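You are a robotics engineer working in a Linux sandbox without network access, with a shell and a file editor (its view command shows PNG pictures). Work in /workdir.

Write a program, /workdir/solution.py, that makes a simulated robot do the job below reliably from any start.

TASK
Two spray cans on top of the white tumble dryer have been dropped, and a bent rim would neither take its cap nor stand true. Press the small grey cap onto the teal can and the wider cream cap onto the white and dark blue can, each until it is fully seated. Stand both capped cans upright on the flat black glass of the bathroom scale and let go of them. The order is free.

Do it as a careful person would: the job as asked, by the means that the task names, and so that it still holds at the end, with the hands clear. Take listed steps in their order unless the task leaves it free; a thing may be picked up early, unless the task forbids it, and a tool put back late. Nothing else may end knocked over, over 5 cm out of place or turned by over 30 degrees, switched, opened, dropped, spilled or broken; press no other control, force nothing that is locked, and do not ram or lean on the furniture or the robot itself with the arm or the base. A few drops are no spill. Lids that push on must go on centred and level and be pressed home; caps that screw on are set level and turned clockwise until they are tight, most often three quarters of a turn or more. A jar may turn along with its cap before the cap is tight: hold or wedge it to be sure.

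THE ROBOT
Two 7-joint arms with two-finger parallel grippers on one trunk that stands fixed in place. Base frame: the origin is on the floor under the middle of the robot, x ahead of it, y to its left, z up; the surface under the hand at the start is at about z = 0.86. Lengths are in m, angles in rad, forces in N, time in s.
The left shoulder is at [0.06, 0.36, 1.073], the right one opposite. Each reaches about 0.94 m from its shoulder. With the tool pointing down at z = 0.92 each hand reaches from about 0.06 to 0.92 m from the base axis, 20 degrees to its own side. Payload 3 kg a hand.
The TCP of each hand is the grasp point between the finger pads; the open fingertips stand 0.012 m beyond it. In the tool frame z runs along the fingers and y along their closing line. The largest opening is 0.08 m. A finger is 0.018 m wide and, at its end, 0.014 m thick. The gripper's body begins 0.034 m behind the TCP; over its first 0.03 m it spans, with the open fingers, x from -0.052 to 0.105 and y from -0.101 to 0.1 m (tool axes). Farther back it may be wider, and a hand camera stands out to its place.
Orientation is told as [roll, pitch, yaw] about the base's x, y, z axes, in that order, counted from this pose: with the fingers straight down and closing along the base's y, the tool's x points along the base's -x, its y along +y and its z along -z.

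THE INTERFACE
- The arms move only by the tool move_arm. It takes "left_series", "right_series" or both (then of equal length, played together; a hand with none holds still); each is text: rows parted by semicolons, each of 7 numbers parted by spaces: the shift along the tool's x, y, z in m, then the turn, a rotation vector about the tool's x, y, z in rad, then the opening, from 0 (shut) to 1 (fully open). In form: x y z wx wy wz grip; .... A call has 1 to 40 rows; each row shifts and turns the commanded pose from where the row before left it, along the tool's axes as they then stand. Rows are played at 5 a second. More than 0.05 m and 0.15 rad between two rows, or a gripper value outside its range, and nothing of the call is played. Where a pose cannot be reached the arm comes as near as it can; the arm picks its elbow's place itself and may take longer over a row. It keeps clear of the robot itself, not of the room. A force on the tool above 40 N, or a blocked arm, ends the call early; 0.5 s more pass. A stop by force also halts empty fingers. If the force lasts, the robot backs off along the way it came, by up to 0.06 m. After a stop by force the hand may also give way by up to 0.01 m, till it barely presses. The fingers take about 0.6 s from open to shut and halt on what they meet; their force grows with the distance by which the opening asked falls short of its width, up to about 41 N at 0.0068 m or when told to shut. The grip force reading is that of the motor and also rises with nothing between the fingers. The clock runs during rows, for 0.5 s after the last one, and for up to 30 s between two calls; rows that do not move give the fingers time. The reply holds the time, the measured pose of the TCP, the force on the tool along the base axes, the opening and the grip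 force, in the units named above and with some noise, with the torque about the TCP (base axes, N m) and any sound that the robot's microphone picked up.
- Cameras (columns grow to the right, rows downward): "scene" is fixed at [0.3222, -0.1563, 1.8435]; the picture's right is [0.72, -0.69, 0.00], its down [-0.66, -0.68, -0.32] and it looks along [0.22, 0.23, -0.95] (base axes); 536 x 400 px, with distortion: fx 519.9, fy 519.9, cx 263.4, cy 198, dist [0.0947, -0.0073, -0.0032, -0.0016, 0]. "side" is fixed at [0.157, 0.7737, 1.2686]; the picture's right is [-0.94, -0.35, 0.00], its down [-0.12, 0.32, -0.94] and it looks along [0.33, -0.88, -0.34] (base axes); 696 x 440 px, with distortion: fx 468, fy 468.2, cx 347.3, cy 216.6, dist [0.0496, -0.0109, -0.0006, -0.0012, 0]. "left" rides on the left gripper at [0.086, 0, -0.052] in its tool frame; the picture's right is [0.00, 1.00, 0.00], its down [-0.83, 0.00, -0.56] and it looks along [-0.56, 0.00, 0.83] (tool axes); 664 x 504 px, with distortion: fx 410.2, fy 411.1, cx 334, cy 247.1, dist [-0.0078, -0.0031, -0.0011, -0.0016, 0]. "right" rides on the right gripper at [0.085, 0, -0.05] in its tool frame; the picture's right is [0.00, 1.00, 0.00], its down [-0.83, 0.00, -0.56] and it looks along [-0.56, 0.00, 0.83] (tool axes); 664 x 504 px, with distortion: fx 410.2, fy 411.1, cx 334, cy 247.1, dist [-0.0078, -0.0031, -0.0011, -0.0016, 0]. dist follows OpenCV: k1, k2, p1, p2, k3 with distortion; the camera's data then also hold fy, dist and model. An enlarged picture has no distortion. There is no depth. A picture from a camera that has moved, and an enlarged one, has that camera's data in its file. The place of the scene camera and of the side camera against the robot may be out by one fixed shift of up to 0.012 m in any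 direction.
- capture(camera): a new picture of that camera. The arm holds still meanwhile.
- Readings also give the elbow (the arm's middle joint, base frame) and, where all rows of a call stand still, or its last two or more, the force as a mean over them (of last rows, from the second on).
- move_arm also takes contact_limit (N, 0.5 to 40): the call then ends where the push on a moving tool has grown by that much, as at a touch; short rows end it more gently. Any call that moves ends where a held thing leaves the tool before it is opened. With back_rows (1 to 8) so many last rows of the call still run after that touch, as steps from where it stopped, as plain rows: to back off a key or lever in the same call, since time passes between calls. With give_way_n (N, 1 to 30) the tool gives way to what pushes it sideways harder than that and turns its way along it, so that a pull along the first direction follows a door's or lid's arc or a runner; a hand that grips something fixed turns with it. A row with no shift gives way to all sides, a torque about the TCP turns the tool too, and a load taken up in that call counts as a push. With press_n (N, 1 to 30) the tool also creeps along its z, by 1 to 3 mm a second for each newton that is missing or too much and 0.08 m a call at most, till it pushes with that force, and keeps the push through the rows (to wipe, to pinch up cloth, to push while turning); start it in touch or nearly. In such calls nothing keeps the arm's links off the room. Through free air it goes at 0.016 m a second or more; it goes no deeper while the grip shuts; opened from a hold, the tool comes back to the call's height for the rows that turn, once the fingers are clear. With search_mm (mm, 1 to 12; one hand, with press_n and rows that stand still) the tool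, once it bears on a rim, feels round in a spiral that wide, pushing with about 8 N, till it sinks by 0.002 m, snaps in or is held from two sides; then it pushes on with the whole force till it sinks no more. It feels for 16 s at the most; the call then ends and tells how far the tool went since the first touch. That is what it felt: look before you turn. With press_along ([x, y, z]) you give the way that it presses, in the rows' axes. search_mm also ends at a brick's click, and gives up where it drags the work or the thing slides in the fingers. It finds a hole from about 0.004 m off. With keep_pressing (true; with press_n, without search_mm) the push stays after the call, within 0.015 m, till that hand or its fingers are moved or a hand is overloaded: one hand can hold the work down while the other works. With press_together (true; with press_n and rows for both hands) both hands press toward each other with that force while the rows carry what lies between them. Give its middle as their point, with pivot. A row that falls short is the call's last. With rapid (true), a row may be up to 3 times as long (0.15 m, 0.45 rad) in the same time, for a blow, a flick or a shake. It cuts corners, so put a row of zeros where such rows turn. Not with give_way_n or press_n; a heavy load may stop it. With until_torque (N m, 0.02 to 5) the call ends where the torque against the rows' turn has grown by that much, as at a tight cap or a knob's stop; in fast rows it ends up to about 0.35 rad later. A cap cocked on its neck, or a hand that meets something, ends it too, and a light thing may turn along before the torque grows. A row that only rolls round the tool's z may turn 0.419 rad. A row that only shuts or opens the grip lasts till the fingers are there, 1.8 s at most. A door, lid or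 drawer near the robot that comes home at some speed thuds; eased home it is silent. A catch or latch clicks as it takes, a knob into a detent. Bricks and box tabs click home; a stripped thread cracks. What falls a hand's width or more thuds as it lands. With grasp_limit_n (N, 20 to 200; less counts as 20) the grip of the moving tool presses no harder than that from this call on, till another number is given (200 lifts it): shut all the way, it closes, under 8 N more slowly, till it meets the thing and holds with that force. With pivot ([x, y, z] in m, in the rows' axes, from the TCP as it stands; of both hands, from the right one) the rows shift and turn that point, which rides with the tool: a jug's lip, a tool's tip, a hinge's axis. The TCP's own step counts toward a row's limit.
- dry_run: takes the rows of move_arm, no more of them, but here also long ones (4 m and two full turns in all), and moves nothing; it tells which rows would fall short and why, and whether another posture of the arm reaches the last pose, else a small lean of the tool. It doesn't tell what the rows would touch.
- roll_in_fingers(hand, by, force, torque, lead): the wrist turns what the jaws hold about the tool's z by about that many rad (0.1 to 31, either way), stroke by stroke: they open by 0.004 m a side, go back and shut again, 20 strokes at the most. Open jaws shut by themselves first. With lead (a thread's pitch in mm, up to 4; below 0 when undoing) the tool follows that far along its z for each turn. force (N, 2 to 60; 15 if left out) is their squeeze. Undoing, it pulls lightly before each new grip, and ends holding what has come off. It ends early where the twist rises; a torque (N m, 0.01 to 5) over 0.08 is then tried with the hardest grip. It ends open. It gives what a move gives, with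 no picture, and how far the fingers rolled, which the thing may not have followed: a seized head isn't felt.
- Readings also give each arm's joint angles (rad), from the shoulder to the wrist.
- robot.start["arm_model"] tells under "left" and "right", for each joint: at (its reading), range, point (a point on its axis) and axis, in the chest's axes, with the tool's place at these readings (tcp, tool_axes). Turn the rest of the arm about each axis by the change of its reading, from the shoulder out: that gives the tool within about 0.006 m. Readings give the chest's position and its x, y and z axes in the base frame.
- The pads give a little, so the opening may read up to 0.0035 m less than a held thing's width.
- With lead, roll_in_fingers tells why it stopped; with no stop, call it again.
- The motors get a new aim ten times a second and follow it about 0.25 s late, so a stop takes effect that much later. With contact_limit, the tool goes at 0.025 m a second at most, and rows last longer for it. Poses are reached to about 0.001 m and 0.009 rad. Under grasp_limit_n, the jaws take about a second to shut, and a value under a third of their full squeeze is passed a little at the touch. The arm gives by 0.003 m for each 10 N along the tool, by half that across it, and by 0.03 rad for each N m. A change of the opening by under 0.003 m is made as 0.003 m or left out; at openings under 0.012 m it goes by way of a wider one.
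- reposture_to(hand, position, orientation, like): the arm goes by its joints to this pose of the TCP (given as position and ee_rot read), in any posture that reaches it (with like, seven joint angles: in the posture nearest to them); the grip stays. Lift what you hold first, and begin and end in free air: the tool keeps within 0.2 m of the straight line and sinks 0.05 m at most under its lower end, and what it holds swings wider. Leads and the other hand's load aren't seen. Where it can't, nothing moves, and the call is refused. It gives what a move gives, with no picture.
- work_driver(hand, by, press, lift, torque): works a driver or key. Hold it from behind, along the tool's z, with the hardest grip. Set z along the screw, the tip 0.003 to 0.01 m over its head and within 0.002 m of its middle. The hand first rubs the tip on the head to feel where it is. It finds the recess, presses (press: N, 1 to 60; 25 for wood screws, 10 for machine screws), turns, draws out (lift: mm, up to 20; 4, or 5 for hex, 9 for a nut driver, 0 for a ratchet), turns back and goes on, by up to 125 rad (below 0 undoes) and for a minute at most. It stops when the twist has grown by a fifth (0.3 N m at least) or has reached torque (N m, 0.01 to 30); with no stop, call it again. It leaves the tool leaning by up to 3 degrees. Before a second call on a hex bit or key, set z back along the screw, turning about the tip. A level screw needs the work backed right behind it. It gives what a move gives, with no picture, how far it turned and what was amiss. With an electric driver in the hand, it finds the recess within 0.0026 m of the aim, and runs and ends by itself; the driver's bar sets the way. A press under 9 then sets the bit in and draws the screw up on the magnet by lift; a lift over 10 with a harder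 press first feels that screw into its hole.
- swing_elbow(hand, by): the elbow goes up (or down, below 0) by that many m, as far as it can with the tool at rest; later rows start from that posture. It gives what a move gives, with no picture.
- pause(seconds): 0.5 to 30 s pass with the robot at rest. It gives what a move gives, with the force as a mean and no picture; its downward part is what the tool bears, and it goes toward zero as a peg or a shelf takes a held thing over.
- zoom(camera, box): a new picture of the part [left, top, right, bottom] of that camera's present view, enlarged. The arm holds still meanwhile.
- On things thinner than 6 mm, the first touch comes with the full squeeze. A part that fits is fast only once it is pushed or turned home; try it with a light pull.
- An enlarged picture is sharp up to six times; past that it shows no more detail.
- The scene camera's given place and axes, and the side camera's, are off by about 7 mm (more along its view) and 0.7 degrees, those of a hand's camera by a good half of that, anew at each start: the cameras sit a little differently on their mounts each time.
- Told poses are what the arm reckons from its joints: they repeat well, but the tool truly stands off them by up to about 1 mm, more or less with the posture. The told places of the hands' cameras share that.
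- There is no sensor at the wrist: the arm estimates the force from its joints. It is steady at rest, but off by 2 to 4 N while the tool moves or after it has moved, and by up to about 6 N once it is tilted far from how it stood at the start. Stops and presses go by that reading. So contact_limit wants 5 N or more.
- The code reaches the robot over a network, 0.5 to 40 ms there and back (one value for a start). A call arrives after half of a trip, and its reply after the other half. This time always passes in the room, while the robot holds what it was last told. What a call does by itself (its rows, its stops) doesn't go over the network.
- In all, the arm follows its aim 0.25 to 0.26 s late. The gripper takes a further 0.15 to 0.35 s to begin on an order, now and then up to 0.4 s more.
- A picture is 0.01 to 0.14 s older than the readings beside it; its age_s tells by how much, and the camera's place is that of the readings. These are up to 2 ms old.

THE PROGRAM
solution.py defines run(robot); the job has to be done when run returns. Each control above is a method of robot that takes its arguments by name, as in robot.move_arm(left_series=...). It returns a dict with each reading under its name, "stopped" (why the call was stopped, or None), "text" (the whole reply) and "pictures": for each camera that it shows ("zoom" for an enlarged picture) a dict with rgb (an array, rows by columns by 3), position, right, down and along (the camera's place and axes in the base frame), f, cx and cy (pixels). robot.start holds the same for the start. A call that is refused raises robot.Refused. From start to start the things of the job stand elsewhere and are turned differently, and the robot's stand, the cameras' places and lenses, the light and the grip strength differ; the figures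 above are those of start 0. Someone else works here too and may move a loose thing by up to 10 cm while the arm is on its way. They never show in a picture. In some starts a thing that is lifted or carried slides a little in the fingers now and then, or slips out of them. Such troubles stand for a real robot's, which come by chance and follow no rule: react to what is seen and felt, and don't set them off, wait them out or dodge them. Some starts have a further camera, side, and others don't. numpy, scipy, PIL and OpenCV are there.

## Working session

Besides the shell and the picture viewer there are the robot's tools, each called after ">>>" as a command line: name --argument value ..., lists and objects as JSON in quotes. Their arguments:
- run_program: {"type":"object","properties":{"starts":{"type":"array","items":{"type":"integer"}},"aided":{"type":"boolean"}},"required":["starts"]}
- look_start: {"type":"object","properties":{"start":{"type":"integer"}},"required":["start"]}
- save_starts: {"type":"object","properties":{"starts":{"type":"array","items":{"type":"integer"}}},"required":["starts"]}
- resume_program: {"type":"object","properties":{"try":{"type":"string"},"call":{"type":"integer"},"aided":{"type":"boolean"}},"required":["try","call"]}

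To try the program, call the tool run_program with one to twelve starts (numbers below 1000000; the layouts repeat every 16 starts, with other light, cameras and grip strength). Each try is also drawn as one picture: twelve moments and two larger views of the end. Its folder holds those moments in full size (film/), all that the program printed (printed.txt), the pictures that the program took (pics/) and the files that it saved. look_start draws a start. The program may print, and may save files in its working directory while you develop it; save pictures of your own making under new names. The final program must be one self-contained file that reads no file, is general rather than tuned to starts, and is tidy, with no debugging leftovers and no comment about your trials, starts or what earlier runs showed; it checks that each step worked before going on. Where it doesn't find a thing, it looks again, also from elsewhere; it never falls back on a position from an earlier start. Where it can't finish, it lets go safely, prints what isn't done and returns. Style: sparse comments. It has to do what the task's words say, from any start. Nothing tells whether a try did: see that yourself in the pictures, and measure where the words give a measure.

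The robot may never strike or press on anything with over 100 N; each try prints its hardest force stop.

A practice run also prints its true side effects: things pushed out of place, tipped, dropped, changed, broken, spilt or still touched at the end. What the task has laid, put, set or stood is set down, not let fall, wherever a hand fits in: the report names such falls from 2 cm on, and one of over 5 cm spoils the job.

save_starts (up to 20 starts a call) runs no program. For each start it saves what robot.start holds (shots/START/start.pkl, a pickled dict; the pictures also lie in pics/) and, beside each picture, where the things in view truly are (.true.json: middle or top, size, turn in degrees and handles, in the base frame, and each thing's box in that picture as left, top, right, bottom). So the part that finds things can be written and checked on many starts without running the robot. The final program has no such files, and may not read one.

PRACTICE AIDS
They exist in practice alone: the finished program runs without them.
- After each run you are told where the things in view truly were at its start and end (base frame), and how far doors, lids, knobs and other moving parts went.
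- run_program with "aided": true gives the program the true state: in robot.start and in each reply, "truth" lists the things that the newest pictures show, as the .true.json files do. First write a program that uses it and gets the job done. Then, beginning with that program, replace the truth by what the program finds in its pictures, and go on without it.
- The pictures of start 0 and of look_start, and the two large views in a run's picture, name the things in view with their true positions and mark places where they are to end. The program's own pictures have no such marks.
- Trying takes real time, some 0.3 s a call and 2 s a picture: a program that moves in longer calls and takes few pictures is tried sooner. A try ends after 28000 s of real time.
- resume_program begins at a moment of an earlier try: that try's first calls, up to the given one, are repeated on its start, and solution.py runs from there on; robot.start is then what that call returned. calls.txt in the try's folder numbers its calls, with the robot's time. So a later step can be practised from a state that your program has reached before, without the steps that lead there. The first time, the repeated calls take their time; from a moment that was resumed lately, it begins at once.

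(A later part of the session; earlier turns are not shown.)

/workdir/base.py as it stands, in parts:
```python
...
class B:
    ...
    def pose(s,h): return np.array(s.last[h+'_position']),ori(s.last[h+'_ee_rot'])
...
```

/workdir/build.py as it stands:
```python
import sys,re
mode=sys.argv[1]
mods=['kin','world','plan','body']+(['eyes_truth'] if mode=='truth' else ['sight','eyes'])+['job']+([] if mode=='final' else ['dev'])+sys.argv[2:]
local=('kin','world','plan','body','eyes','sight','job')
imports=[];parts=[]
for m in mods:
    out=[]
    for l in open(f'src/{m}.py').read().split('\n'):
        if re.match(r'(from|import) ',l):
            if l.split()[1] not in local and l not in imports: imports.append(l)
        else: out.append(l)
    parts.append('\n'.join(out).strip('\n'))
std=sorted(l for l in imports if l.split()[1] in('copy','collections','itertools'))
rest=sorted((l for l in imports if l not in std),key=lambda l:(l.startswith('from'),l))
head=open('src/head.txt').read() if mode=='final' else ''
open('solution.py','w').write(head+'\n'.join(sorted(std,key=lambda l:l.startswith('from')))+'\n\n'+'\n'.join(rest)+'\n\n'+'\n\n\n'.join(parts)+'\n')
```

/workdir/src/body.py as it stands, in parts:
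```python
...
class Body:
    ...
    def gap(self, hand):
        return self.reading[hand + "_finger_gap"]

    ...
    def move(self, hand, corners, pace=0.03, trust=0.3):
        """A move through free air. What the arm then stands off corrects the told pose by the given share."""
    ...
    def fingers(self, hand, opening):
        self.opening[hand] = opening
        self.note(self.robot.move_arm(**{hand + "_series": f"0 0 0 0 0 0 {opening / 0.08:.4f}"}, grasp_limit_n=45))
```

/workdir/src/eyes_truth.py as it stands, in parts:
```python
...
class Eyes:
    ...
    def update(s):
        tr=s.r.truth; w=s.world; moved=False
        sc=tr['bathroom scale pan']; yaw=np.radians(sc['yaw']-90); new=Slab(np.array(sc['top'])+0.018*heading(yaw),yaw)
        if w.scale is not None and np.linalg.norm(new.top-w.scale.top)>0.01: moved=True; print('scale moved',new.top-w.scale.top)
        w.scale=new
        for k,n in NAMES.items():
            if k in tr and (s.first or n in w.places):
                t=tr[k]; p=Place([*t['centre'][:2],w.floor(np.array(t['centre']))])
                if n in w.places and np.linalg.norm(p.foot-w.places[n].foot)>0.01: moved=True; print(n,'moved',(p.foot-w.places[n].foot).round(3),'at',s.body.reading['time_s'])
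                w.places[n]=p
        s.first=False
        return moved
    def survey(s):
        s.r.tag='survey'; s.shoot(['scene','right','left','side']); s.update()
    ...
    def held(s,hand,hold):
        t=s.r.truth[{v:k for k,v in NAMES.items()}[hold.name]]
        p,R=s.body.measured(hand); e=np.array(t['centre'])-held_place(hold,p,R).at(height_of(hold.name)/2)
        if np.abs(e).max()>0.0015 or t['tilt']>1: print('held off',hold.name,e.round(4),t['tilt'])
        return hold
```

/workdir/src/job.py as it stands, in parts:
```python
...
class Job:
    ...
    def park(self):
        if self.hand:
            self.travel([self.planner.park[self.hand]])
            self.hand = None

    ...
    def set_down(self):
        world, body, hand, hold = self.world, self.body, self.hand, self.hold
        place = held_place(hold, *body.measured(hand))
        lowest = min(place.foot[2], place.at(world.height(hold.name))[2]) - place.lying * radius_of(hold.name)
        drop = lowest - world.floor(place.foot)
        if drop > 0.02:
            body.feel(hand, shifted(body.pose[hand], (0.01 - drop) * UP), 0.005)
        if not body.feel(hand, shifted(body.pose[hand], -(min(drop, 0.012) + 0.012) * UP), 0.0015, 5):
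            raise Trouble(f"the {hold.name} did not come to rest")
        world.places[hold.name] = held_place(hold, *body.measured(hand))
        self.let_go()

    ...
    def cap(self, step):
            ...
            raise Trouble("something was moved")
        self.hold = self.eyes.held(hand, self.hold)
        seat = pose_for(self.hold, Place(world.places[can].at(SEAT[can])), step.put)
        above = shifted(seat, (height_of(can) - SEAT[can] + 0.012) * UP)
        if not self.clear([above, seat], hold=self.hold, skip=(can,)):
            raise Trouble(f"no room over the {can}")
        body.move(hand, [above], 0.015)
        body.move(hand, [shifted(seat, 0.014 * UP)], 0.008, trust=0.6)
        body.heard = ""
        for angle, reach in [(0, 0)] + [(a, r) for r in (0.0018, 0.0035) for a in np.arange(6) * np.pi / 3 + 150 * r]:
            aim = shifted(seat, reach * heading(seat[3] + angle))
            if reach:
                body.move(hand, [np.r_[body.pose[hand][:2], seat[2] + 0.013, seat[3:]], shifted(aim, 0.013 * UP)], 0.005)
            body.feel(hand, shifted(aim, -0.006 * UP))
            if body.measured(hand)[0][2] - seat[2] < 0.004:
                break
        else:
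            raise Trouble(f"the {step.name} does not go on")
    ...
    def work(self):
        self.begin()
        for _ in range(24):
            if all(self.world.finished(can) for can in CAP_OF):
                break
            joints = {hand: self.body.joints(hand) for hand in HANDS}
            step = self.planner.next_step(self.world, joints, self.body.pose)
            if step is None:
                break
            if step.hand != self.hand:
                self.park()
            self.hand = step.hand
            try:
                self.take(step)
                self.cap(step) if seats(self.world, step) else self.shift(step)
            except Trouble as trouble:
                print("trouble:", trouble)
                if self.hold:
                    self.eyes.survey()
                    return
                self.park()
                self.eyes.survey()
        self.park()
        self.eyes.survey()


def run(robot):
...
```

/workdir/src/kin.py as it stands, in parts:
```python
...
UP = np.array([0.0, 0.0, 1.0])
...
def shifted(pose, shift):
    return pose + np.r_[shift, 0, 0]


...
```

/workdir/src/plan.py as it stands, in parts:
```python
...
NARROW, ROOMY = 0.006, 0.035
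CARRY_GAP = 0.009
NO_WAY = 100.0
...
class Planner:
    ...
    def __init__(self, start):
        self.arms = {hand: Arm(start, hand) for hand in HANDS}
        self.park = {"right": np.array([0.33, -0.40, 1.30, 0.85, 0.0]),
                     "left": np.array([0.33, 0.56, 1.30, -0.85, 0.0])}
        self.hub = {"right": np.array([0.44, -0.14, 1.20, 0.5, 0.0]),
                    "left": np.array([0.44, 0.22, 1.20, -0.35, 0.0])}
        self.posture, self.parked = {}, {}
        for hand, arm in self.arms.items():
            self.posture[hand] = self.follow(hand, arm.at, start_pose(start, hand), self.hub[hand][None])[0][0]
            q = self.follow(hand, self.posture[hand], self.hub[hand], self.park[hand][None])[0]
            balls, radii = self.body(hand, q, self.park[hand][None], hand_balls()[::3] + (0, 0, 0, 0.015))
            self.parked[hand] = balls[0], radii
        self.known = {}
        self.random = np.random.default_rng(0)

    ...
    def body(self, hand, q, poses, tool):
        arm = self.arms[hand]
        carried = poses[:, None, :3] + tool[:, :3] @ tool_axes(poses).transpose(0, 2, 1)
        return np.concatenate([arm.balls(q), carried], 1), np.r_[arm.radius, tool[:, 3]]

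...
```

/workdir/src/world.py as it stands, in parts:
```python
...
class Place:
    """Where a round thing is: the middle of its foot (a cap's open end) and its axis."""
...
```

View /workdir/m.png

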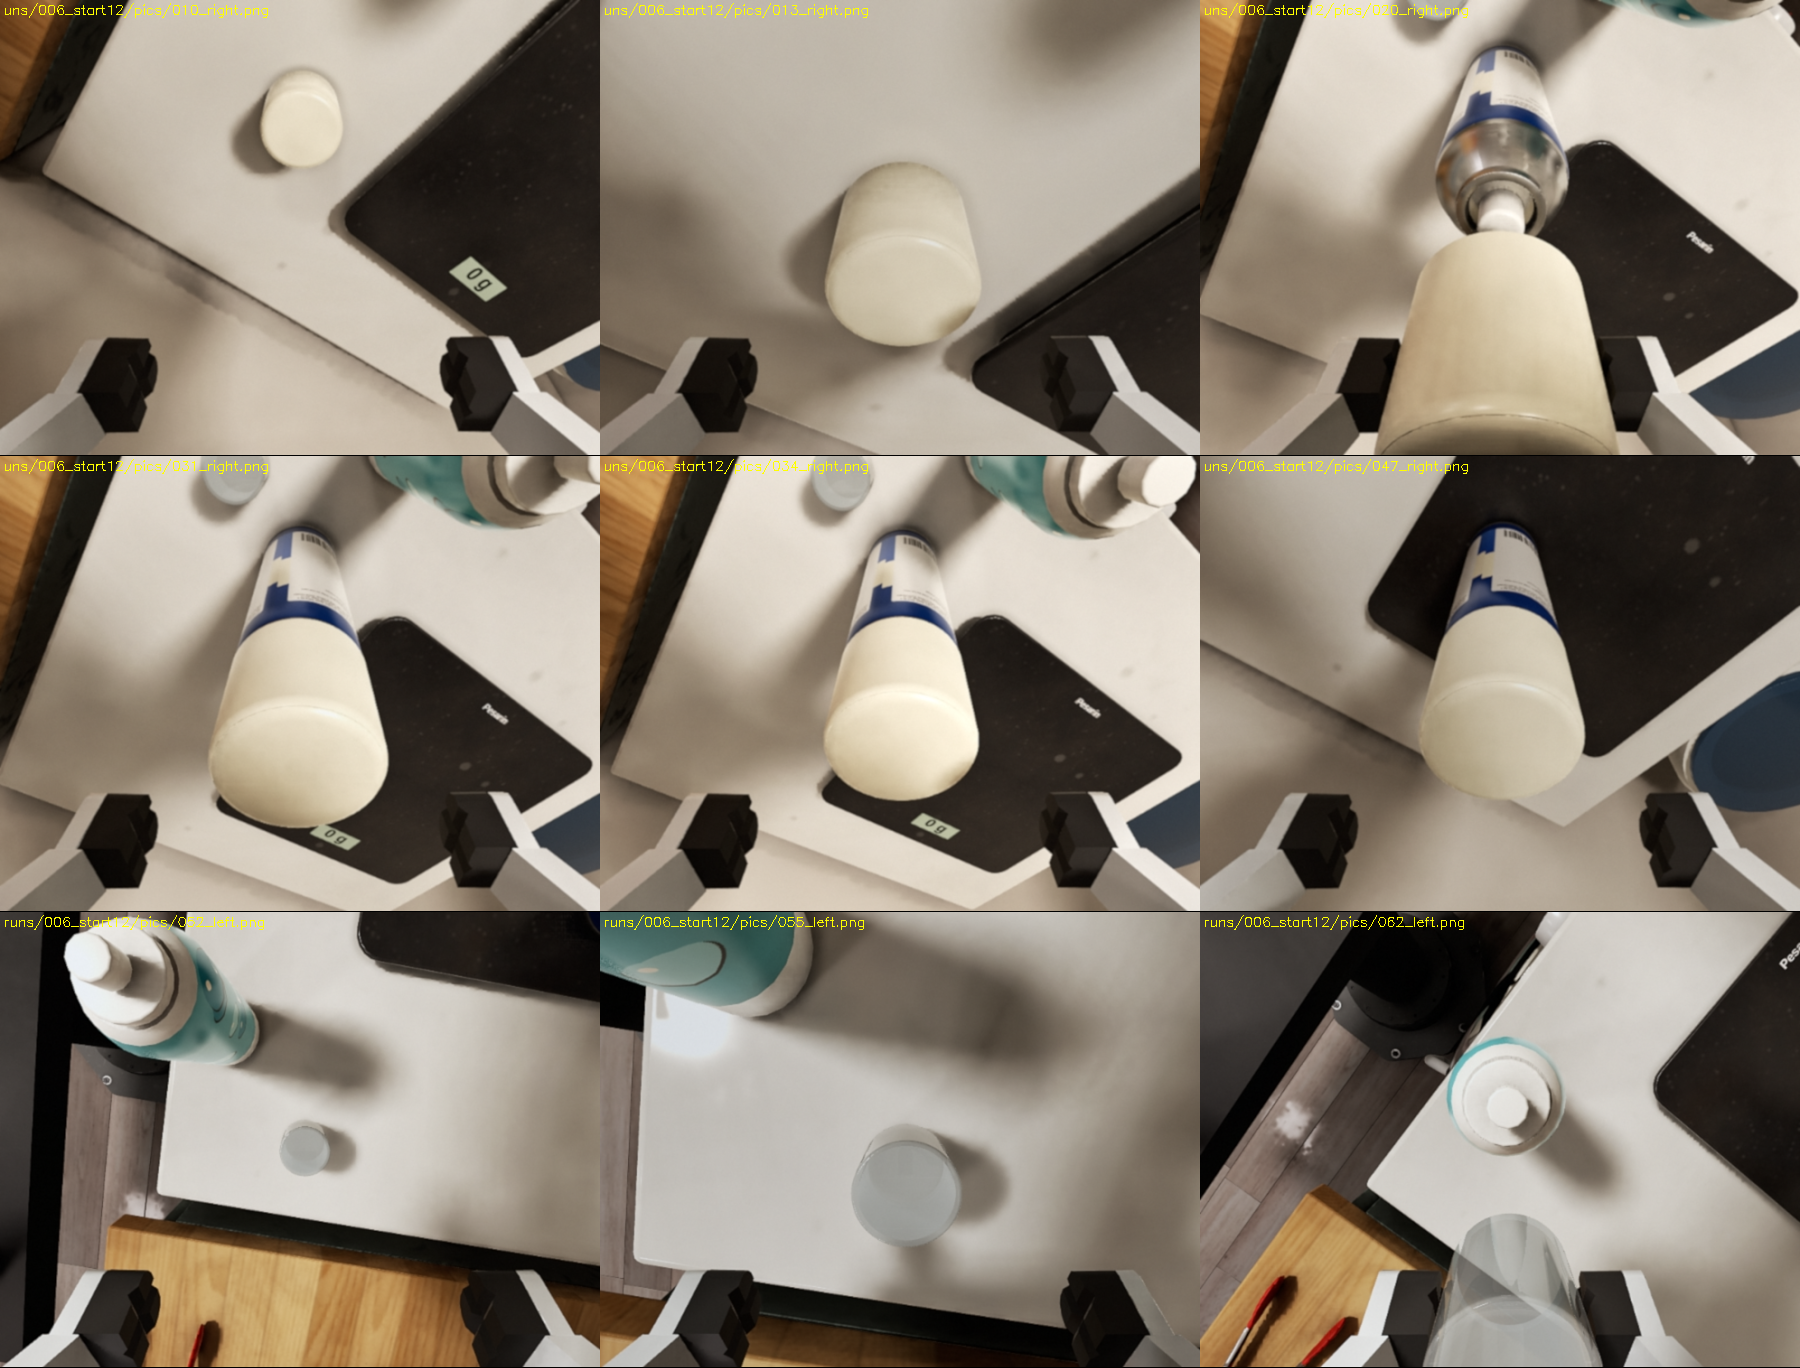

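```bash
cd /workdir && python3 - <<'E'
import re
p='src/plan.py'; s=open(p).read()
s=s.replace('1.30, 0.85, 0.0])','1.30, 0.85, 0.35])').replace('1.30, -0.85, 0.0])','1.30, -0.85, 0.35])')
open(p,'w').write(s)
p='src/eyes_truth.py'; s=open(p).read()
s=s.replace("        w.scale=new\n","        w.scale=new\n        if s.first and 'lid' not in tr: w.places['cream cap']=Place([new.top[0]+0.1,new.top[1]-0.23,0.85])\n")
s=s.replace("""        if np.abs(e).max()>0.0015""","""        s.r.tag='held'
        if np.abs(e).max()>0.0015""")
open(p,'w').write(s)
p='src/job.py'; s=open(p).read()
s=s.replace("""        body.heard = ""
        for angle""","""        self.robot.tag='near '+can; self.robot.capture(camera=hand)
        body.heard = ""
        for angle""")
s=s.replace("""                if self.hold:
                    self.eyes.survey()
                    return
""","""                if self.hold:
                    self.eyes.survey()
                    self.body.fingers(self.hand, 0.08) if self.body.gap(self.hand) < 0.02 else None
                    self.body.move(self.hand, [shifted(self.body.pose[self.hand], 0.03 * UP)])
                    self.hold = None
                    self.park()
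                    self.eyes.survey()
                    return
""")
open(p,'w').write(s)
E
export OMP_NUM_THREADS=1; (python3 lay.py 0 1 2 3 4 5 6 7 | cut -c1-150 > a.txt & python3 lay.py 8 9 10 11 12 13 14 15 | cut -c1-150 > b.txt; wait); cat a.txt b.txt; python3 build.py truth
```

```text
0 OK 4s ccap^ r -35 y1.4>2.4 c4.2 | bcan> r -35 y2.4>2.4 c2.7 | gcap^ r 0 y1.1>1.2 c0.6 | tcan> l 0 y-0.7>-0.7 c0.4
1 OK 3s gcap^ l -15 y-1.6>-0.7 c3.4 | tcan> l 0 y-0.4>-0.2 c1.6 | ccap^ l 15 y-1.0>-1.2 c1.0 | bcan> r 0 y0.4>0.5 c0.6
2 OK 2s gcap^ r 0 y1.1>0.9 c2.0 | tcan> l 0 y-0.6>-0.2 c1.8 | ccap^ l 15 y-0.8>-0.6 c1.3 | bcan> l 15 y-0.6>-0.4 c0.9
3 OK 2s ccap^ l -35 y-3.8>-3.7 c4.4 | bcan> l -25 y-3.7>-3.4 c2.6 | gcap^ r 0 y1.1>1.0 c1.0 | tcan> l 15 y-0.6>-0.2 c0.8
4 OK 3s gcap^ r 0 y1.0>0.8 c2.0 | tcan> l 0 y-0.6>-0.7 c1.8 | ccap^ r 15 y0.0>0.3 c1.3 | bcan> r 15 y0.6>0.7 c0.9
5 OK 2s gcap^ l 0 y-1.1>-1.0 c4.8 | tcan> l 15 y-0.2>-0.1 c4.5 | ccap^ l -45 y-3.3>-3.2 c3.8 | bcan> r -25 y3.4>3.3 c1.6
6 OK 3s ccap^ r -35 y2.6>2.7 c4.8 | bcan> r -35 y2.9>3.0 c3.2 | gcap^ l 15 y-0.9>-1.1 c1.2 | tcan> r 0 y0.4>0.5 c0.6
7 OK 2s ccap^ l 0 y-0.4>-0.4 c1.4 | bcan> l 0 y-0.4>-0.3 c1.3 | gcap^ l 0 y-1.1>-1.1 c0.7 | tcan> l 0 y-0.5>-0.4 c0.5
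8 OK 3s ccap^ r 0 y0.6>0.5 c1.3 | bcan> l 0 y-0.5>-0.5 c1.2 | gcap^ l 0 y-1.1>-1.1 c0.6 | tcan> l 0 y-0.6>-0.6 c0.3
9 OK 3s gcap^ l 15 y-0.9>-1.1 c2.3 | tcan> l 0 y-0.8>-0.7 c1.4 | ccap^ l -15 y-0.8>-0.6 c0.8 | bcan> l 0 y-0.6>-0.6 c0.3
10 OK 2s ccap^ l -35 y-1.5>-3.2 c4.5 | bcan> r -35 y3.0>3.2 c2.8 | gcap^ l 0 y-1.2>-1.1 c0.6 | tcan> l 0 y-0.5>-0.5 c0.3
11 OK 2s gcap^ r 0 y1.2>0.8 c5.3 | tcan> l 15 y-0.6>-0.0 c5.0 | ccap^ l -35 y-3.8>-3.7 c3.9 | bcan> l 15 y-0.5>-0.3 c0.7
12 OK 3s ccap^ r 0 y0.7>0.6 c2.9 | bcan> l 0 y-0.8>-0.7 c2.8 | gcap^ l -25 y-1.4>-0.9 c2.3 | tcan> l 0 y-0.9>-0.8 c0.5
13 OK 2s ccap^ l 15 y-1.0>-0.9 c3.1 | bcan> l 0 y-0.4>-0.3 c1.5 | gcap^ r 0 y1.5>1.2 c1.0 | tcan> l 0 y-0.7>-0.5 c0.7
14 OK 3s gcap^ l -25 y-1.9>-0.8 c4.2 | tcan> l 0 y-0.8>-0.7 c1.8 | ccap^ r 15 y0.4>0.4 c1.3 | bcan> r 15 y0.7>0.6 c1.0
15 OK 2s gcap^ r 0 y1.2>0.4 c4.5 | tcan> l 15 y-0.6>-0.0 c4.1 | ccap^ l -45 y-3.3>-1.9 c3.1 | bcan> l 15 y-0.6>-0.3 c0.7
```

>>> run_program --starts '[96,97,98,99,100,101,102,103]' --aided true

```text
start 96: the program ran to its end; ended at 122 s after 80 calls; force stops 0; side effects: none; picture: runs/007_start96/film.png
truly, at the start (base frame, m): air freshener bottle middle [0.508, -0.017, 0.94], turned 97.0 degrees; bathroom scale pan top [0.526, 0.24, 0.874], turned 90.0 degrees; air freshener can middle [0.761, -0.134, 0.947], turned -110.0 degrees; air freshener nozzle middle [0.508, -0.017, 1.041], slid to -0.0 (shut 0.0, open 0.004); softener bottle middle [0.755, 0.221, 1.526], turned -98.0 degrees; softener bottle middle [0.757, 0.13, 1.526], turned -96.0 degrees; bathroom scale middle [0.544, 0.24, 0.862], turned 90.0 degrees; air freshener cap middle [0.42, -0.12, 0.87], turned 90.0 degrees; white vinegar bottle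 middle [0.761, 0.03, 1.526], turned -96.0 degrees; lid middle [0.644, 0.01, 0.876], turned 90.0 degrees; hand wash bottle middle [0.758, -0.072, 1.495], turned -82.0 degrees
truly, at the end (base frame, m): air freshener bottle middle [0.469, 0.159, 0.964], turned 96.0 degrees; bathroom scale pan top [0.526, 0.24, 0.874], turned 90.0 degrees; air freshener can middle [0.578, 0.161, 0.971], turned -113.0 degrees; ironing press lid middle [0.672, -0.6, 1.165], turned to 61.7 degrees (shut 0.0, open 62.0); laundry tongs middle [0.311, -0.424, 0.875], turned 90.0 degrees
truly, parts that move: air freshener nozzle slides from 0 (shut) to 4 (open) mm: -0 at the start, -0 to -0 on the way, -0 at the end; ironing press lid turns from 0 (shut) to 62 (open) degrees: 61.7 at the start, 61.7 to 61.7 on the way, 61.7 at the end; tumble dryer power button slides from 0 (shut) to 2 (open) mm: -0 at the start, -0 to -0 on the way, -0 at the end; tumble dryer program dial turns from 0 (shut) to 315 (open) degrees: -0 at the start, -0 to -0 on the way, -0 at the end; tumble dryer start button slides from 0 (shut) to 2 (open) mm: -0 at the start, -0 to -0 on the way, -0 at the end; tumble dryer water tank slides from 0 (shut) to 200 (open) mm: 0 at the start, 0 to 0 on the way, 0 at the end

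start 97: the program ran to its end; ended at 125 s after 82 calls; force stops 0; side effects: none; picture: runs/007_start97/film.png
truly, at the start (base frame, m): air freshener bottle middle [0.588, -0.058, 0.94], turned 83.0 degrees; bathroom scale pan top [0.587, 0.24, 0.874], turned 90.0 degrees; air freshener can middle [0.681, -0.111, 0.947], turned 58.0 degrees; air freshener nozzle middle [0.588, -0.058, 1.041], slid to -0.0 (shut 0.0, open 0.004); air freshener cap middle [0.52, -0.12, 0.87], turned 90.0 degrees; bathroom scale middle [0.605, 0.24, 0.862], turned 90.0 degrees; lid middle [0.705, 0.01, 0.876], turned 90.0 degrees; soap flakes jar middle [0.855, -0.281, 1.47], turned -85.0 degrees; laundry tongs middle [0.41, -0.424, 0.875], turned 90.0 degrees; hand wash bottle middle [0.858, -0.073, 1.495], turned -82.0 degrees; wash booster bottle middle [0.862, -0.179, 1.516], turned -88.0 degrees; ironing press lid middle [0.772, -0.6, 1.165], turned to 61.7 degrees (shut 0.0, open 62.0); tumble dryer program dial middle [0.386, 0.115, 0.776], turned to -0.0 degrees (shut 0.0, open 315.0)
truly, at the end (base frame, m): air freshener bottle middle [0.64, 0.239, 0.964], turned 95.0 degrees; bathroom scale pan top [0.587, 0.24, 0.874], turned 90.0 degrees; air freshener can middle [0.587, 0.159, 0.971], turned 66.0 degrees; laundry tongs middle [0.41, -0.424, 0.875], turned 90.0 degrees
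truly, parts that move: air freshener nozzle slides from 0 (shut) to 4 (open) mm: -0 at the start, -0 to -0 on the way, -0 at the end; ironing press lid turns from 0 (shut) to 62 (open) degrees: 61.7 at the start, 61.7 to 61.7 on the way, 61.7 at the end; tumble dryer program dial turns from 0 (shut) to 315 (open) degrees: -0 at the start, -0 to -0 on the way, -0 at the end; tumble dryer start button slides from 0 (shut) to 2 (open) mm: -0 at the start, -0 to -0 on the way, -0 at the end; tumble dryer power button slides from 0 (shut) to 2 (open) mm: -0 at the start, -0 to -0 on the way, -0 at the end; tumble dryer water tank slides from 0 (shut) to 200 (open) mm: 0 at the start, 0 to 0 on the way, 0 at the end

start 98: the program ran to its end; ended at 129 s after 82 calls; force stops 0; side effects: none; picture: runs/007_start98/film.png
truly, at the start (base frame, m): air freshener bottle middle [0.612, 0.013, 0.94], turned 150.0 degrees; bathroom scale pan top [0.575, 0.24, 0.874], turned 90.0 degrees; air freshener can middle [0.73, -0.116, 0.947], turned 63.0 degrees; air freshener nozzle middle [0.612, 0.013, 1.041], slid to -0.0 (shut 0.0, open 0.004); air freshener cap middle [0.47, -0.12, 0.87], turned 90.0 degrees; lid middle [0.693, 0.01, 0.876], turned 90.0 degrees; bathroom scale middle [0.593, 0.24, 0.862], turned 90.0 degrees; laundry tongs middle [0.361, -0.424, 0.875], turned 90.0 degrees
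truly, at the end (base frame, m): air freshener bottle middle [0.628, 0.24, 0.964], turned 170.0 degrees; bathroom scale pan top [0.575, 0.24, 0.874], turned 90.0 degrees; air freshener can middle [0.574, 0.161, 0.971], turned 88.0 degrees; laundry tongs middle [0.361, -0.424, 0.875], turned 90.0 degrees
truly, parts that move: air freshener nozzle slides from 0 (shut) to 4 (open) mm: -0 at the start, -0 to -0 on the way, -0 at the end; tumble dryer start button slides from 0 (shut) to 2 (open) mm: -0 at the start, -0 to -0 on the way, -0 at the end; tumble dryer power button slides from 0 (shut) to 2 (open) mm: -0 at the start, -0 to -0 on the way, -0 at the end; tumble dryer program dial turns from 0 (shut) to 315 (open) degrees: -0 at the start, -0 to -0 on the way, -0 at the end; tumble dryer water tank slides from 0 (shut) to 200 (open) mm: 0 at the start, 0 to 0 on the way, 0 at the end

start 99: the program ran to its end; ended at 128 s after 83 calls; force stops 0; side effects: none; picture: runs/007_start99/film.png
truly, at the start (base frame, m): air freshener bottle middle [0.524, 0.022, 0.94], turned -79.0 degrees; bathroom scale pan top [0.741, 0.24, 0.874], turned 90.0 degrees; air freshener can middle [0.769, -0.12, 0.947], turned 18.0 degrees; air freshener nozzle middle [0.524, 0.022, 1.041], slid to -0.0 (shut 0.0, open 0.004); soap flakes jar middle [0.806, -0.281, 1.47], turned -85.0 degrees; ironing press lid middle [0.722, -0.6, 1.165], turned to 61.7 degrees (shut 0.0, open 62.0); wash booster bottle middle [0.812, -0.179, 1.516], turned -88.0 degrees; linen napkin middle [0.646, -0.596, 0.971], its own corners [[0.761, -0.724, 0.971], [0.77, -0.491, 0.972], [0.548, -0.476, 0.971], [0.538, -0.711, 0.972]], 100% lying open; bathroom scale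 middle [0.759, 0.24, 0.862], turned 90.0 degrees; air freshener cap middle [0.47, -0.12, 0.87], turned 90.0 degrees
truly, at the end (base frame, m): air freshener bottle middle [0.682, 0.24, 0.964], turned -54.0 degrees; bathroom scale pan top [0.741, 0.24, 0.874], turned 90.0 degrees; air freshener can middle [0.739, 0.159, 0.971], turned 36.0 degrees; laundry tongs middle [0.361, -0.424, 0.875], turned 90.0 degrees
truly, parts that move: air freshener nozzle slides from 0 (shut) to 4 (open) mm: -0 at the start, -0 to -0 on the way, -0 at the end; ironing press lid turns from 0 (shut) to 62 (open) degrees: 61.7 at the start, 61.7 to 61.7 on the way, 61.7 at the end; tumble dryer start button slides from 0 (shut) to 2 (open) mm: -0 at the start, -0 to -0 on the way, -0 at the end; tumble dryer power button slides from 0 (shut) to 2 (open) mm: -0 at the start, -0 to -0 on the way, -0 at the end; tumble dryer program dial turns from 0 (shut) to 315 (open) degrees: -0 at the start, -0 to -0 on the way, -0 at the end; tumble dryer water tank slides from 0 (shut) to 200 (open) mm: 0 at the start, 0 to 0 on the way, 0 at the end

start 100: the program ran to its end; ended at 124 s after 83 calls; force stops 0; side effects: none; picture: runs/007_start100/film.png
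truly, at the start (base frame, m): air freshener bottle middle [0.633, -0.048, 0.94], turned -23.0 degrees; bathroom scale pan top [0.593, 0.24, 0.874], turned 90.0 degrees; air freshener can middle [0.778, -0.119, 0.947], turned 37.0 degrees; air freshener nozzle middle [0.633, -0.048, 1.041], slid to -0.0 (shut 0.0, open 0.004); bathroom scale middle [0.611, 0.24, 0.862], turned 90.0 degrees; lid middle [0.711, 0.01, 0.876], turned 90.0 degrees; air freshener cap middle [0.52, -0.12, 0.87], turned 90.0 degrees; soap flakes jar middle [0.855, -0.281, 1.47], turned -85.0 degrees; ironing press lid middle [0.772, -0.6, 1.165], turned to 61.7 degrees (shut 0.0, open 62.0); laundry tongs middle [0.41, -0.424, 0.875], turned 90.0 degrees; tumble dryer water tank middle [0.468, 0.298, 0.768], slid to 0.0 (shut 0.0, open 0.2); softener bottle middle [0.855, 0.221, 1.526], turned -98.0 degrees; softener bottle middle [0.857, 0.129, 1.526], turned -96.0 degrees
truly, at the end (base frame, m): air freshener bottle middle [0.536, 0.159, 0.964], turned -25.0 degrees; bathroom scale pan top [0.593, 0.24, 0.874], turned 90.0 degrees; air freshener can middle [0.646, 0.159, 0.971], turned 46.0 degrees; laundry tongs middle [0.41, -0.424, 0.875], turned 90.0 degrees
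truly, parts that move: air freshener nozzle slides from 0 (shut) to 4 (open) mm: -0 at the start, -0 to -0 on the way, -0 at the end; ironing press lid turns from 0 (shut) to 62 (open) degrees: 61.7 at the start, 61.7 to 61.7 on the way, 61.7 at the end; tumble dryer water tank slides from 0 (shut) to 200 (open) mm: 0 at the start, 0 to 0 on the way, 0 at the end; tumble dryer start button slides from 0 (shut) to 2 (open) mm: -0 at the start, -0 to -0 on the way, -0 at the end; tumble dryer power button slides from 0 (shut) to 2 (open) mm: -0 at the start, -0 to -0 on the way, -0 at the end; tumble dryer program dial turns from 0 (shut) to 315 (open) degrees: -0 at the start, -0 to -0 on the way, -0 at the end

start 101: the program ran to its end; ended at 140 s after 83 calls; force stops 0; side effects: none; picture: runs/007_start101/film.png
truly, at the start (base frame, m): air freshener bottle middle [0.489, 0.133, 0.94], turned 104.0 degrees; bathroom scale pan top [0.758, 0.24, 0.874], turned 90.0 degrees; air freshener can middle [0.761, -0.141, 0.947], turned 77.0 degrees; air freshener nozzle middle [0.489, 0.133, 1.041], slid to -0.0 (shut 0.0, open 0.004); hand wash bottle middle [0.808, -0.073, 1.495], turned -82.0 degrees; ironing press lid middle [0.722, -0.6, 1.165], turned to 61.7 degrees (shut 0.0, open 62.0); air freshener cap middle [0.47, -0.12, 0.87], turned 90.0 degrees; bathroom scale middle [0.776, 0.24, 0.862], turned 90.0 degrees; softener bottle middle [0.805, 0.221, 1.526], turned -98.0 degrees; tumble dryer water tank middle [0.418, 0.298, 0.768], slid to 0.0 (shut 0.0, open 0.2); linen napkin middle [0.646, -0.596, 0.971], its own corners [[0.761, -0.725, 0.971], [0.77, -0.491, 0.972], [0.548, -0.476, 0.971], [0.538, -0.711, 0.972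]], 100% lying open
truly, at the end (base frame, m): air freshener bottle middle [0.7, 0.321, 0.964], turned 113.0 degrees; bathroom scale pan top [0.758, 0.24, 0.874], turned 90.0 degrees; air freshener can middle [0.7, 0.16, 0.971], turned 69.0 degrees; laundry tongs middle [0.36, -0.424, 0.875], turned 90.0 degrees
truly, parts that move: air freshener nozzle slides from 0 (shut) to 4 (open) mm: -0 at the start, -0 to -0 on the way, -0 at the end; ironing press lid turns from 0 (shut) to 62 (open) degrees: 61.7 at the start, 61.7 to 61.7 on the way, 61.7 at the end; tumble dryer water tank slides from 0 (shut) to 200 (open) mm: 0 at the start, 0 to 0 on the way, 0 at the end; tumble dryer start button slides from 0 (shut) to 2 (open) mm: -0 at the start, -0 to -0 on the way, -0 at the end; tumble dryer power button slides from 0 (shut) to 2 (open) mm: -0 at the start, -0 to -0 on the way, -0 at the end; tumble dryer program dial turns from 0 (shut) to 315 (open) degrees: -0 at the start, -0 to -0 on the way, -0 at the end

start 102: the program ran to its end; ended at 130 s after 83 calls; force stops 0; side effects: none; picture: runs/007_start102/film.png
truly, at the start (base frame, m): air freshener bottle middle [0.564, -0.139, 0.94], turned -87.0 degrees; bathroom scale pan top [0.649, 0.24, 0.874], turned 90.0 degrees; air freshener can middle [0.844, -0.096, 0.947], turned 122.0 degrees; air freshener nozzle middle [0.564, -0.139, 1.041], slid to -0.0 (shut 0.0, open 0.004); air freshener cap middle [0.47, -0.12, 0.87], turned 90.0 degrees; bathroom scale middle [0.667, 0.24, 0.862], turned 90.0 degrees; softener bottle middle [0.807, 0.13, 1.526], turned -96.0 degrees; soap flakes jar middle [0.806, -0.281, 1.47], turned -85.0 degrees; hand wash bottle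 middle [0.808, -0.072, 1.495], turned -82.0 degrees; wash booster bottle middle [0.812, -0.179, 1.516], turned -88.0 degrees; white vinegar bottle middle [0.811, 0.03, 1.526], turned -96.0 degrees
truly, at the end (base frame, m): air freshener bottle middle [0.593, 0.159, 0.964], turned -81.0 degrees; bathroom scale pan top [0.649, 0.24, 0.874], turned 90.0 degrees; air freshener can middle [0.702, 0.161, 0.971], turned 128.0 degrees; laundry tongs middle [0.361, -0.424, 0.875], turned 90.0 degrees
truly, parts that move: air freshener nozzle slides from 0 (shut) to 4 (open) mm: -0 at the start, -0 to -0 on the way, -0 at the end; tumble dryer power button slides from 0 (shut) to 2 (open) mm: -0 at the start, -0 to -0 on the way, -0 at the end; tumble dryer water tank slides from 0 (shut) to 200 (open) mm: 0 at the start, 0 to 0 on the way, 0 at the end; tumble dryer start button slides from 0 (shut) to 2 (open) mm: -0 at the start, -0 to -0 on the way, -0 at the end; tumble dryer program dial turns from 0 (shut) to 315 (open) degrees: -0 at the start, -0 to -0 on the way, -0 at the end

start 103: the program ran to its end; ended at 128 s after 92 calls; force stops 0; side effects: air freshener/cap is still touched; picture: runs/007_start103/film.png
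truly, at the start (base frame, m): air freshener bottle middle [0.561, 0.068, 0.94], turned 16.0 degrees; bathroom scale pan top [0.658, 0.29, 0.874], turned 90.0 degrees; air freshener can middle [0.587, -0.043, 0.947], turned -166.0 degrees; air freshener nozzle middle [0.561, 0.068, 1.041], slid to -0.0 (shut 0.0, open 0.004); soap flakes jar middle [0.805, -0.231, 1.47], turned -85.0 degrees; softener bottle middle [0.805, 0.271, 1.526], turned -98.0 degrees; air freshener cap middle [0.47, -0.07, 0.87], turned 90.0 degrees; citric acid jar middle [0.806, -0.351, 1.47], turned -93.0 degrees; bathroom scale middle [0.676, 0.29, 0.862], turned 90.0 degrees; ironing press lid middle [0.722, -0.55, 1.165], turned to 61.7 degrees (shut 0.0, open 62.0); softener bottle middle [0.807, 0.18, 1.526], turned -96.0 degrees; hand wash bottle middle [0.808, -0.022, 1.495], turned -82.0 degrees; linen napkin middle [0.646, -0.546, 0.971], its own corners [[0.761, -0.674, 0.971], [0.77, -0.441, 0.972], [0.548, -0.426, 0.971], [0.538, -0.661, 0.972]], 100% lying open; baking soda jar middle [0.811, -0.459, 1.47], turned -85.0 degrees
truly, at the end (base frame, m): air freshener bottle middle [0.562, 0.068, 0.94], turned 16.0 degrees; bathroom scale pan top [0.658, 0.29, 0.874], turned 90.0 degrees; air freshener can middle [0.656, 0.21, 0.971], turned -157.0 degrees; air freshener cap middle [0.331, -0.396, 1.287], turned 76.0 degrees; laundry tongs middle [0.361, -0.374, 0.875], turned 90.0 degrees; ironing press lid middle [0.722, -0.55, 1.165], turned to 61.7 degrees (shut 0.0, open 62.0)
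truly, parts that move: air freshener nozzle slides from 0 (shut) to 4 (open) mm: -0 at the start, -0 to -0 on the way, -0 at the end; ironing press lid turns from 0 (shut) to 62 (open) degrees: 61.7 at the start, 61.7 to 61.7 on the way, 61.7 at the end; tumble dryer start button slides from 0 (shut) to 2 (open) mm: -0 at the start, -0 to -0 on the way, -0 at the end; tumble dryer power button slides from 0 (shut) to 2 (open) mm: -0 at the start, -0 to -0 on the way, -0 at the end; tumble dryer program dial turns from 0 (shut) to 315 (open) degrees: -0 at the start, -0 to -0 on the way, -0 at the end; tumble dryer water tank slides from 0 (shut) to 200 (open) mm: 0 at the start, 0 to 0 on the way, 0 at the end
held off grey cap [ 0.0007  0.0007 -0.0085] 0
trouble: the grey cap does not go on
```

```bash
cd /workdir && grep -n -A40 "STEP ('grey" runs/007_start103/trace.txt | cut -c1-210 | head -42; cat runs/007_start*/printed.txt
```

```text
27:STEP ('grey cap', 'right', 0, [0.47, -0.07, 0.875, 1.156, 0.0], [0.561, 0.068, 1.047, 0.987, 0.0], np.float64(0.8))
28-42 park/travel/move l 65.3 [0.3304, 0.5597, 1.3001] [0.0, -0.35, -0.85] F [1.7, -2.4, -0.2] g 0.08 0.1 q [0.2, -0.9, -0.6, 2.1, -0.1, 1.6, -1.1] 
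29-43 take/travel/move r 68.8 [0.4704, -0.0697, 1.085] [0.0, 0.0, 1.15] F [-0.4, -0.6, 0.5] g 0.08 0.1 q [0.7, -0.1, -0.1, 2.2, -0.0, 1.1, -0.5] 
30-46 take/travel/move r 70.9 [0.4679, -0.0765, 0.9351] [0.0, -0.0, 1.15] F [-0.1, -0.1, 1.5] g 0.08 0.1 q [0.7, 0.1, -0.1, 2.4, 0.0, 0.7, -0.6] 
31-49 take/move r 72.3 [0.4701, -0.0699, 0.9106] [0.0, -0.0, 1.15] F [-0.6, 0.3, 0.9] g 0.062 0.1 q [0.7, 0.1, -0.0, 2.4, 0.0, 0.6, -0.5] 
32-50 take/feel r 74.8 [0.4708, -0.0702, 0.8744] [0.0, -0.0, 1.15] F [-0.9, 0.4, 0.6] g 0.062 0.0 q [0.7, 0.2, -0.0, 2.4, 0.0, 0.5, -0.6] 
33-51 <module>/take/fingers r 76.4 [0.471, -0.0698, 0.8749] [0.0, -0.0, 1.15] F [-0.8, 0.3, 1.6] g 0.0334 37.0 q [0.7, 0.2, -0.0, 2.4, 0.0, 0.5, -0.6] 
34-52 cap/bring/move r 81.1 [0.5727, 0.0849, 1.0919] [-0.0, 0.0, 0.99] F [-0.5, -1.4, 1.6] g 0.0334 37.5 q [0.8, 0.4, -0.1, 1.5, 0.0, 1.3, -0.3] 
35-55 cap/move r 82.4 [0.5618, 0.0684, 1.0863] [-0.0, 0.0, 0.99] F [-0.7, 0.0, 0.9] g 0.0352 36.9 q [0.8, 0.3, -0.1, 1.6, 0.0, 1.2, -0.3] 
36-56 cap/move r 84.2 [0.5615, 0.0681, 1.0606] [-0.0, 0.0, 0.99] F [-0.5, -0.8, 1.4] g 0.0357 36.8 q [0.8, 0.4, -0.0, 1.6, 0.0, 1.2, -0.3] 
37-58 cap/feel r 86.2 [0.5619, 0.0693, 1.0572] [0.0, 0.0, 0.99] F [-0.2, -0.5, 0.6] g 0.0357 37.0 q [0.7, 0.4, -0.0, 1.6, 0.0, 1.2, -0.3] ['stopped in row 8 (right hand): the force on the tool changed by as muc
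38-59 cap/move r 87.4 [0.5615, 0.0695, 1.0595] [-0.0, 0.0, 0.99] F [0.0, -0.1, -0.1] g 0.0359 37.0 q [0.7, 0.4, -0.0, 1.6, 0.0, 1.2, -0.3] 
39-60 cap/feel r 88.8 [0.5621, 0.0701, 1.0571] [-0.0, 0.0, 0.99] F [-0.2, -0.7, 1.5] g 0.0359 37.5 q [0.7, 0.4, -0.0, 1.6, 0.0, 1.2, -0.3] ['stopped in row 5 (right hand): the force on the tool changed by as mu
40-61 cap/move r 90.1 [0.5598, 0.0706, 1.0597] [-0.0, 0.0, 0.99] F [0.4, 0.2, 0.4] g 0.036 36.9 q [0.8, 0.4, -0.0, 1.6, 0.0, 1.2, -0.3] 
41-62 cap/feel r 91.8 [0.5607, 0.0701, 1.057] [0.0, -0.01, 0.99] F [-0.3, 0.3, 1.9] g 0.036 37.0 q [0.7, 0.3, -0.0, 1.6, 0.0, 1.2, -0.3] ['stopped in row 6 (right hand): the force on the tool changed by as much
42-63 cap/move r 93.2 [0.559, 0.0681, 1.061] [-0.0, 0.0, 0.99] F [0.1, 0.3, 0.5] g 0.0361 37.0 q [0.7, 0.3, -0.0, 1.6, 0.0, 1.2, -0.3] 
43-64 cap/feel r 95.0 [0.5593, 0.0688, 1.0571] [-0.0, 0.0, 0.99] F [-0.2, 0.7, 1.2] g 0.0361 37.0 q [0.7, 0.3, -0.0, 1.6, 0.0, 1.2, -0.3] ['stopped in row 6 (right hand): the force on the tool changed by as muc
44-65 cap/move r 96.3 [0.5607, 0.066, 1.0604] [0.0, 0.0, 0.99] F [-1.7, 0.9, -0.3] g 0.0361 36.9 q [0.7, 0.3, -0.0, 1.6, 0.0, 1.2, -0.3] 
45-66 cap/feel r 97.9 [0.5609, 0.0667, 1.0571] [0.0, 0.0, 0.99] F [-1.4, 0.6, 1.4] g 0.0361 37.0 q [0.7, 0.3, -0.0, 1.6, 0.0, 1.2, -0.3] ['stopped in row 6 (right hand): the force on the tool changed by as much
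46-67 cap/move r 99.0 [0.5622, 0.0665, 1.0605] [-0.0, 0.0, 0.98] F [-1.1, 0.3, 0.2] g 0.0361 36.8 q [0.7, 0.3, -0.0, 1.6, 0.0, 1.2, -0.3] 
47-68 cap/feel r 100.7 [0.5624, 0.0675, 1.0572] [-0.0, 0.0, 0.98] F [-0.8, 0.4, 1.2] g 0.0361 37.1 q [0.7, 0.4, -0.0, 1.6, 0.0, 1.2, -0.3] ['stopped in row 6 (right hand): the force on the tool changed by as mu
48-69 cap/move r 101.8 [0.5632, 0.0685, 1.0602] [-0.0, 0.0, 0.99] F [-1.2, -0.5, -0.2] g 0.0361 36.9 q [0.7, 0.4, -0.0, 1.6, 0.0, 1.2, -0.3] 
49-70 cap/feel r 103.5 [0.5626, 0.0685, 1.0572] [-0.0, 0.0, 0.99] F [-1.7, -0.9, 1.3] g 0.0361 37.5 q [0.7, 0.4, -0.0, 1.6, 0.0, 1.2, -0.3] ['stopped in row 6 (right hand): the force on the tool changed by as m
50-71 cap/move r 104.8 [0.5624, 0.0721, 1.0604] [0.0, -0.01, 0.99] F [-0.4, -1.4, 0.5] g 0.0363 36.9 q [0.7, 0.4, -0.0, 1.6, 0.0, 1.2, -0.3] 
51-72 cap/feel r 106.5 [0.5621, 0.0717, 1.0577] [0.0, -0.01, 0.99] F [-0.4, -1.1, 1.0] g 0.0363 37.1 q [0.7, 0.4, -0.0, 1.6, 0.0, 1.2, -0.3] ['stopped in row 6 (right hand): the force on the tool changed by as 
52-73 cap/move r 107.8 [0.5587, 0.0712, 1.0603] [-0.0, 0.0, 0.99] F [-0.5, -0.7, -0.3] g 0.0363 36.8 q [0.7, 0.4, -0.0, 1.6, 0.0, 1.2, -0.3] 
53-74 cap/feel r 109.5 [0.559, 0.0705, 1.0574] [-0.0, 0.0, 0.99] F [0.3, -0.6, 1.2] g 0.0363 37.3 q [0.7, 0.4, -0.0, 1.6, 0.0, 1.2, -0.3] ['stopped in row 6 (right hand): the force on the tool changed by as muc
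54-75 cap/move r 110.9 [0.5575, 0.0676, 1.0604] [0.0, -0.0, 0.99] F [-0.3, 0.5, 0.6] g 0.0363 37.4 q [0.7, 0.3, -0.0, 1.6, 0.0, 1.2, -0.3] 
55-76 cap/feel r 112.6 [0.5583, 0.0672, 1.057] [-0.0, -0.01, 0.99] F [-0.4, -0.1, 1.5] g 0.0363 37.1 q [0.7, 0.3, -0.0, 1.7, 0.0, 1.1, -0.3] ['stopped in row 6 (right hand): the force on the tool changed by as 
56-77 cap/move r 113.9 [0.5602, 0.0649, 1.0605] [0.0, 0.0, 0.99] F [-1.5, 0.1, 0.9] g 0.0364 36.7 q [0.7, 0.3, -0.0, 1.6, 0.0, 1.2, -0.3] 
57-78 cap/feel r 115.6 [0.5603, 0.0649, 1.0573] [0.0, 0.0, 0.99] F [-1.4, 0.7, 2.5] g 0.0364 36.6 q [0.7, 0.3, -0.0, 1.6, 0.0, 1.2, -0.3] ['stopped in row 6 (right hand): the force on the tool changed by as muc
58-79 cap/move r 116.9 [0.5646, 0.067, 1.06] [0.0, 0.0, 0.99] F [-0.9, 0.0, 0.8] g 0.0364 37.1 q [0.7, 0.4, -0.0, 1.6, 0.0, 1.2, -0.3] 
59-80 cap/feel r 118.7 [0.5645, 0.0667, 1.0575] [0.0, 0.0, 0.99] F [0.5, 0.1, 1.5] g 0.0364 37.4 q [0.7, 0.4, -0.0, 1.6, 0.0, 1.2, -0.3] ['stopped in row 6 (right hand): the force on the tool changed by as much
60-81 cap/move r 120.0 [0.5645, 0.0699, 1.0606] [0.0, 0.0, 0.99] F [0.2, -1.1, 0.0] g 0.0364 36.8 q [0.7, 0.4, -0.0, 1.6, 0.0, 1.2, -0.3] 
61-82 cap/feel r 121.6 [0.5643, 0.0704, 1.0577] [0.0, 0.0, 0.99] F [-0.1, -1.4, 1.0] g 0.0364 37.2 q [0.7, 0.4, -0.0, 1.6, 0.0, 1.2, -0.3] ['stopped in row 6 (right hand): the force on the tool changed by as mu
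62-87 move r 123.1 [0.564, 0.0701, 1.0869] [0.0, 0.0, 0.99] F [-0.7, -0.2, -0.9] g 0.0364 37.2 q [0.7, 0.3, -0.0, 1.6, 0.0, 1.2, -0.3] 
63-88 park/travel/move r 127.5 [0.3279, -0.399, 1.2991] [-0.0, -0.35, 0.85] F [-1.8, 2.2, -0.6] g 0.0364 37.7 q [0.4, -1.1, -0.4, 2.3, -0.1, 1.6, -0.7] 
64-cpu 7 s
held off grey cap [ 0.0007  0.0007 -0.0085] 0
trouble: the grey cap does not go on
```

```bash
cd /workdir && python3 - <<'E'
p='src/eyes_truth.py'; s=open(p).read()
s=s.replace("""t['tilt'])
        return hold""","""t['tilt']); hold=hold._replace(foot=hold.foot+e@R)
        return hold""")
open(p,'w').write(s)
p='src/plan.py'; s=open(p).read()
s=s.replace('CARRY_GAP = 0.009','CARRY_GAP = 0.015')
open(p,'w').write(s)
p='src/job.py'; s=open(p).read()
s=s.replace("-(min(drop, 0.012) + 0.012) * UP","-(min(drop, 0.02) + 0.008) * UP")
open(p,'w').write(s)
E
python3 build.py truth
```

```text
(no output)
```

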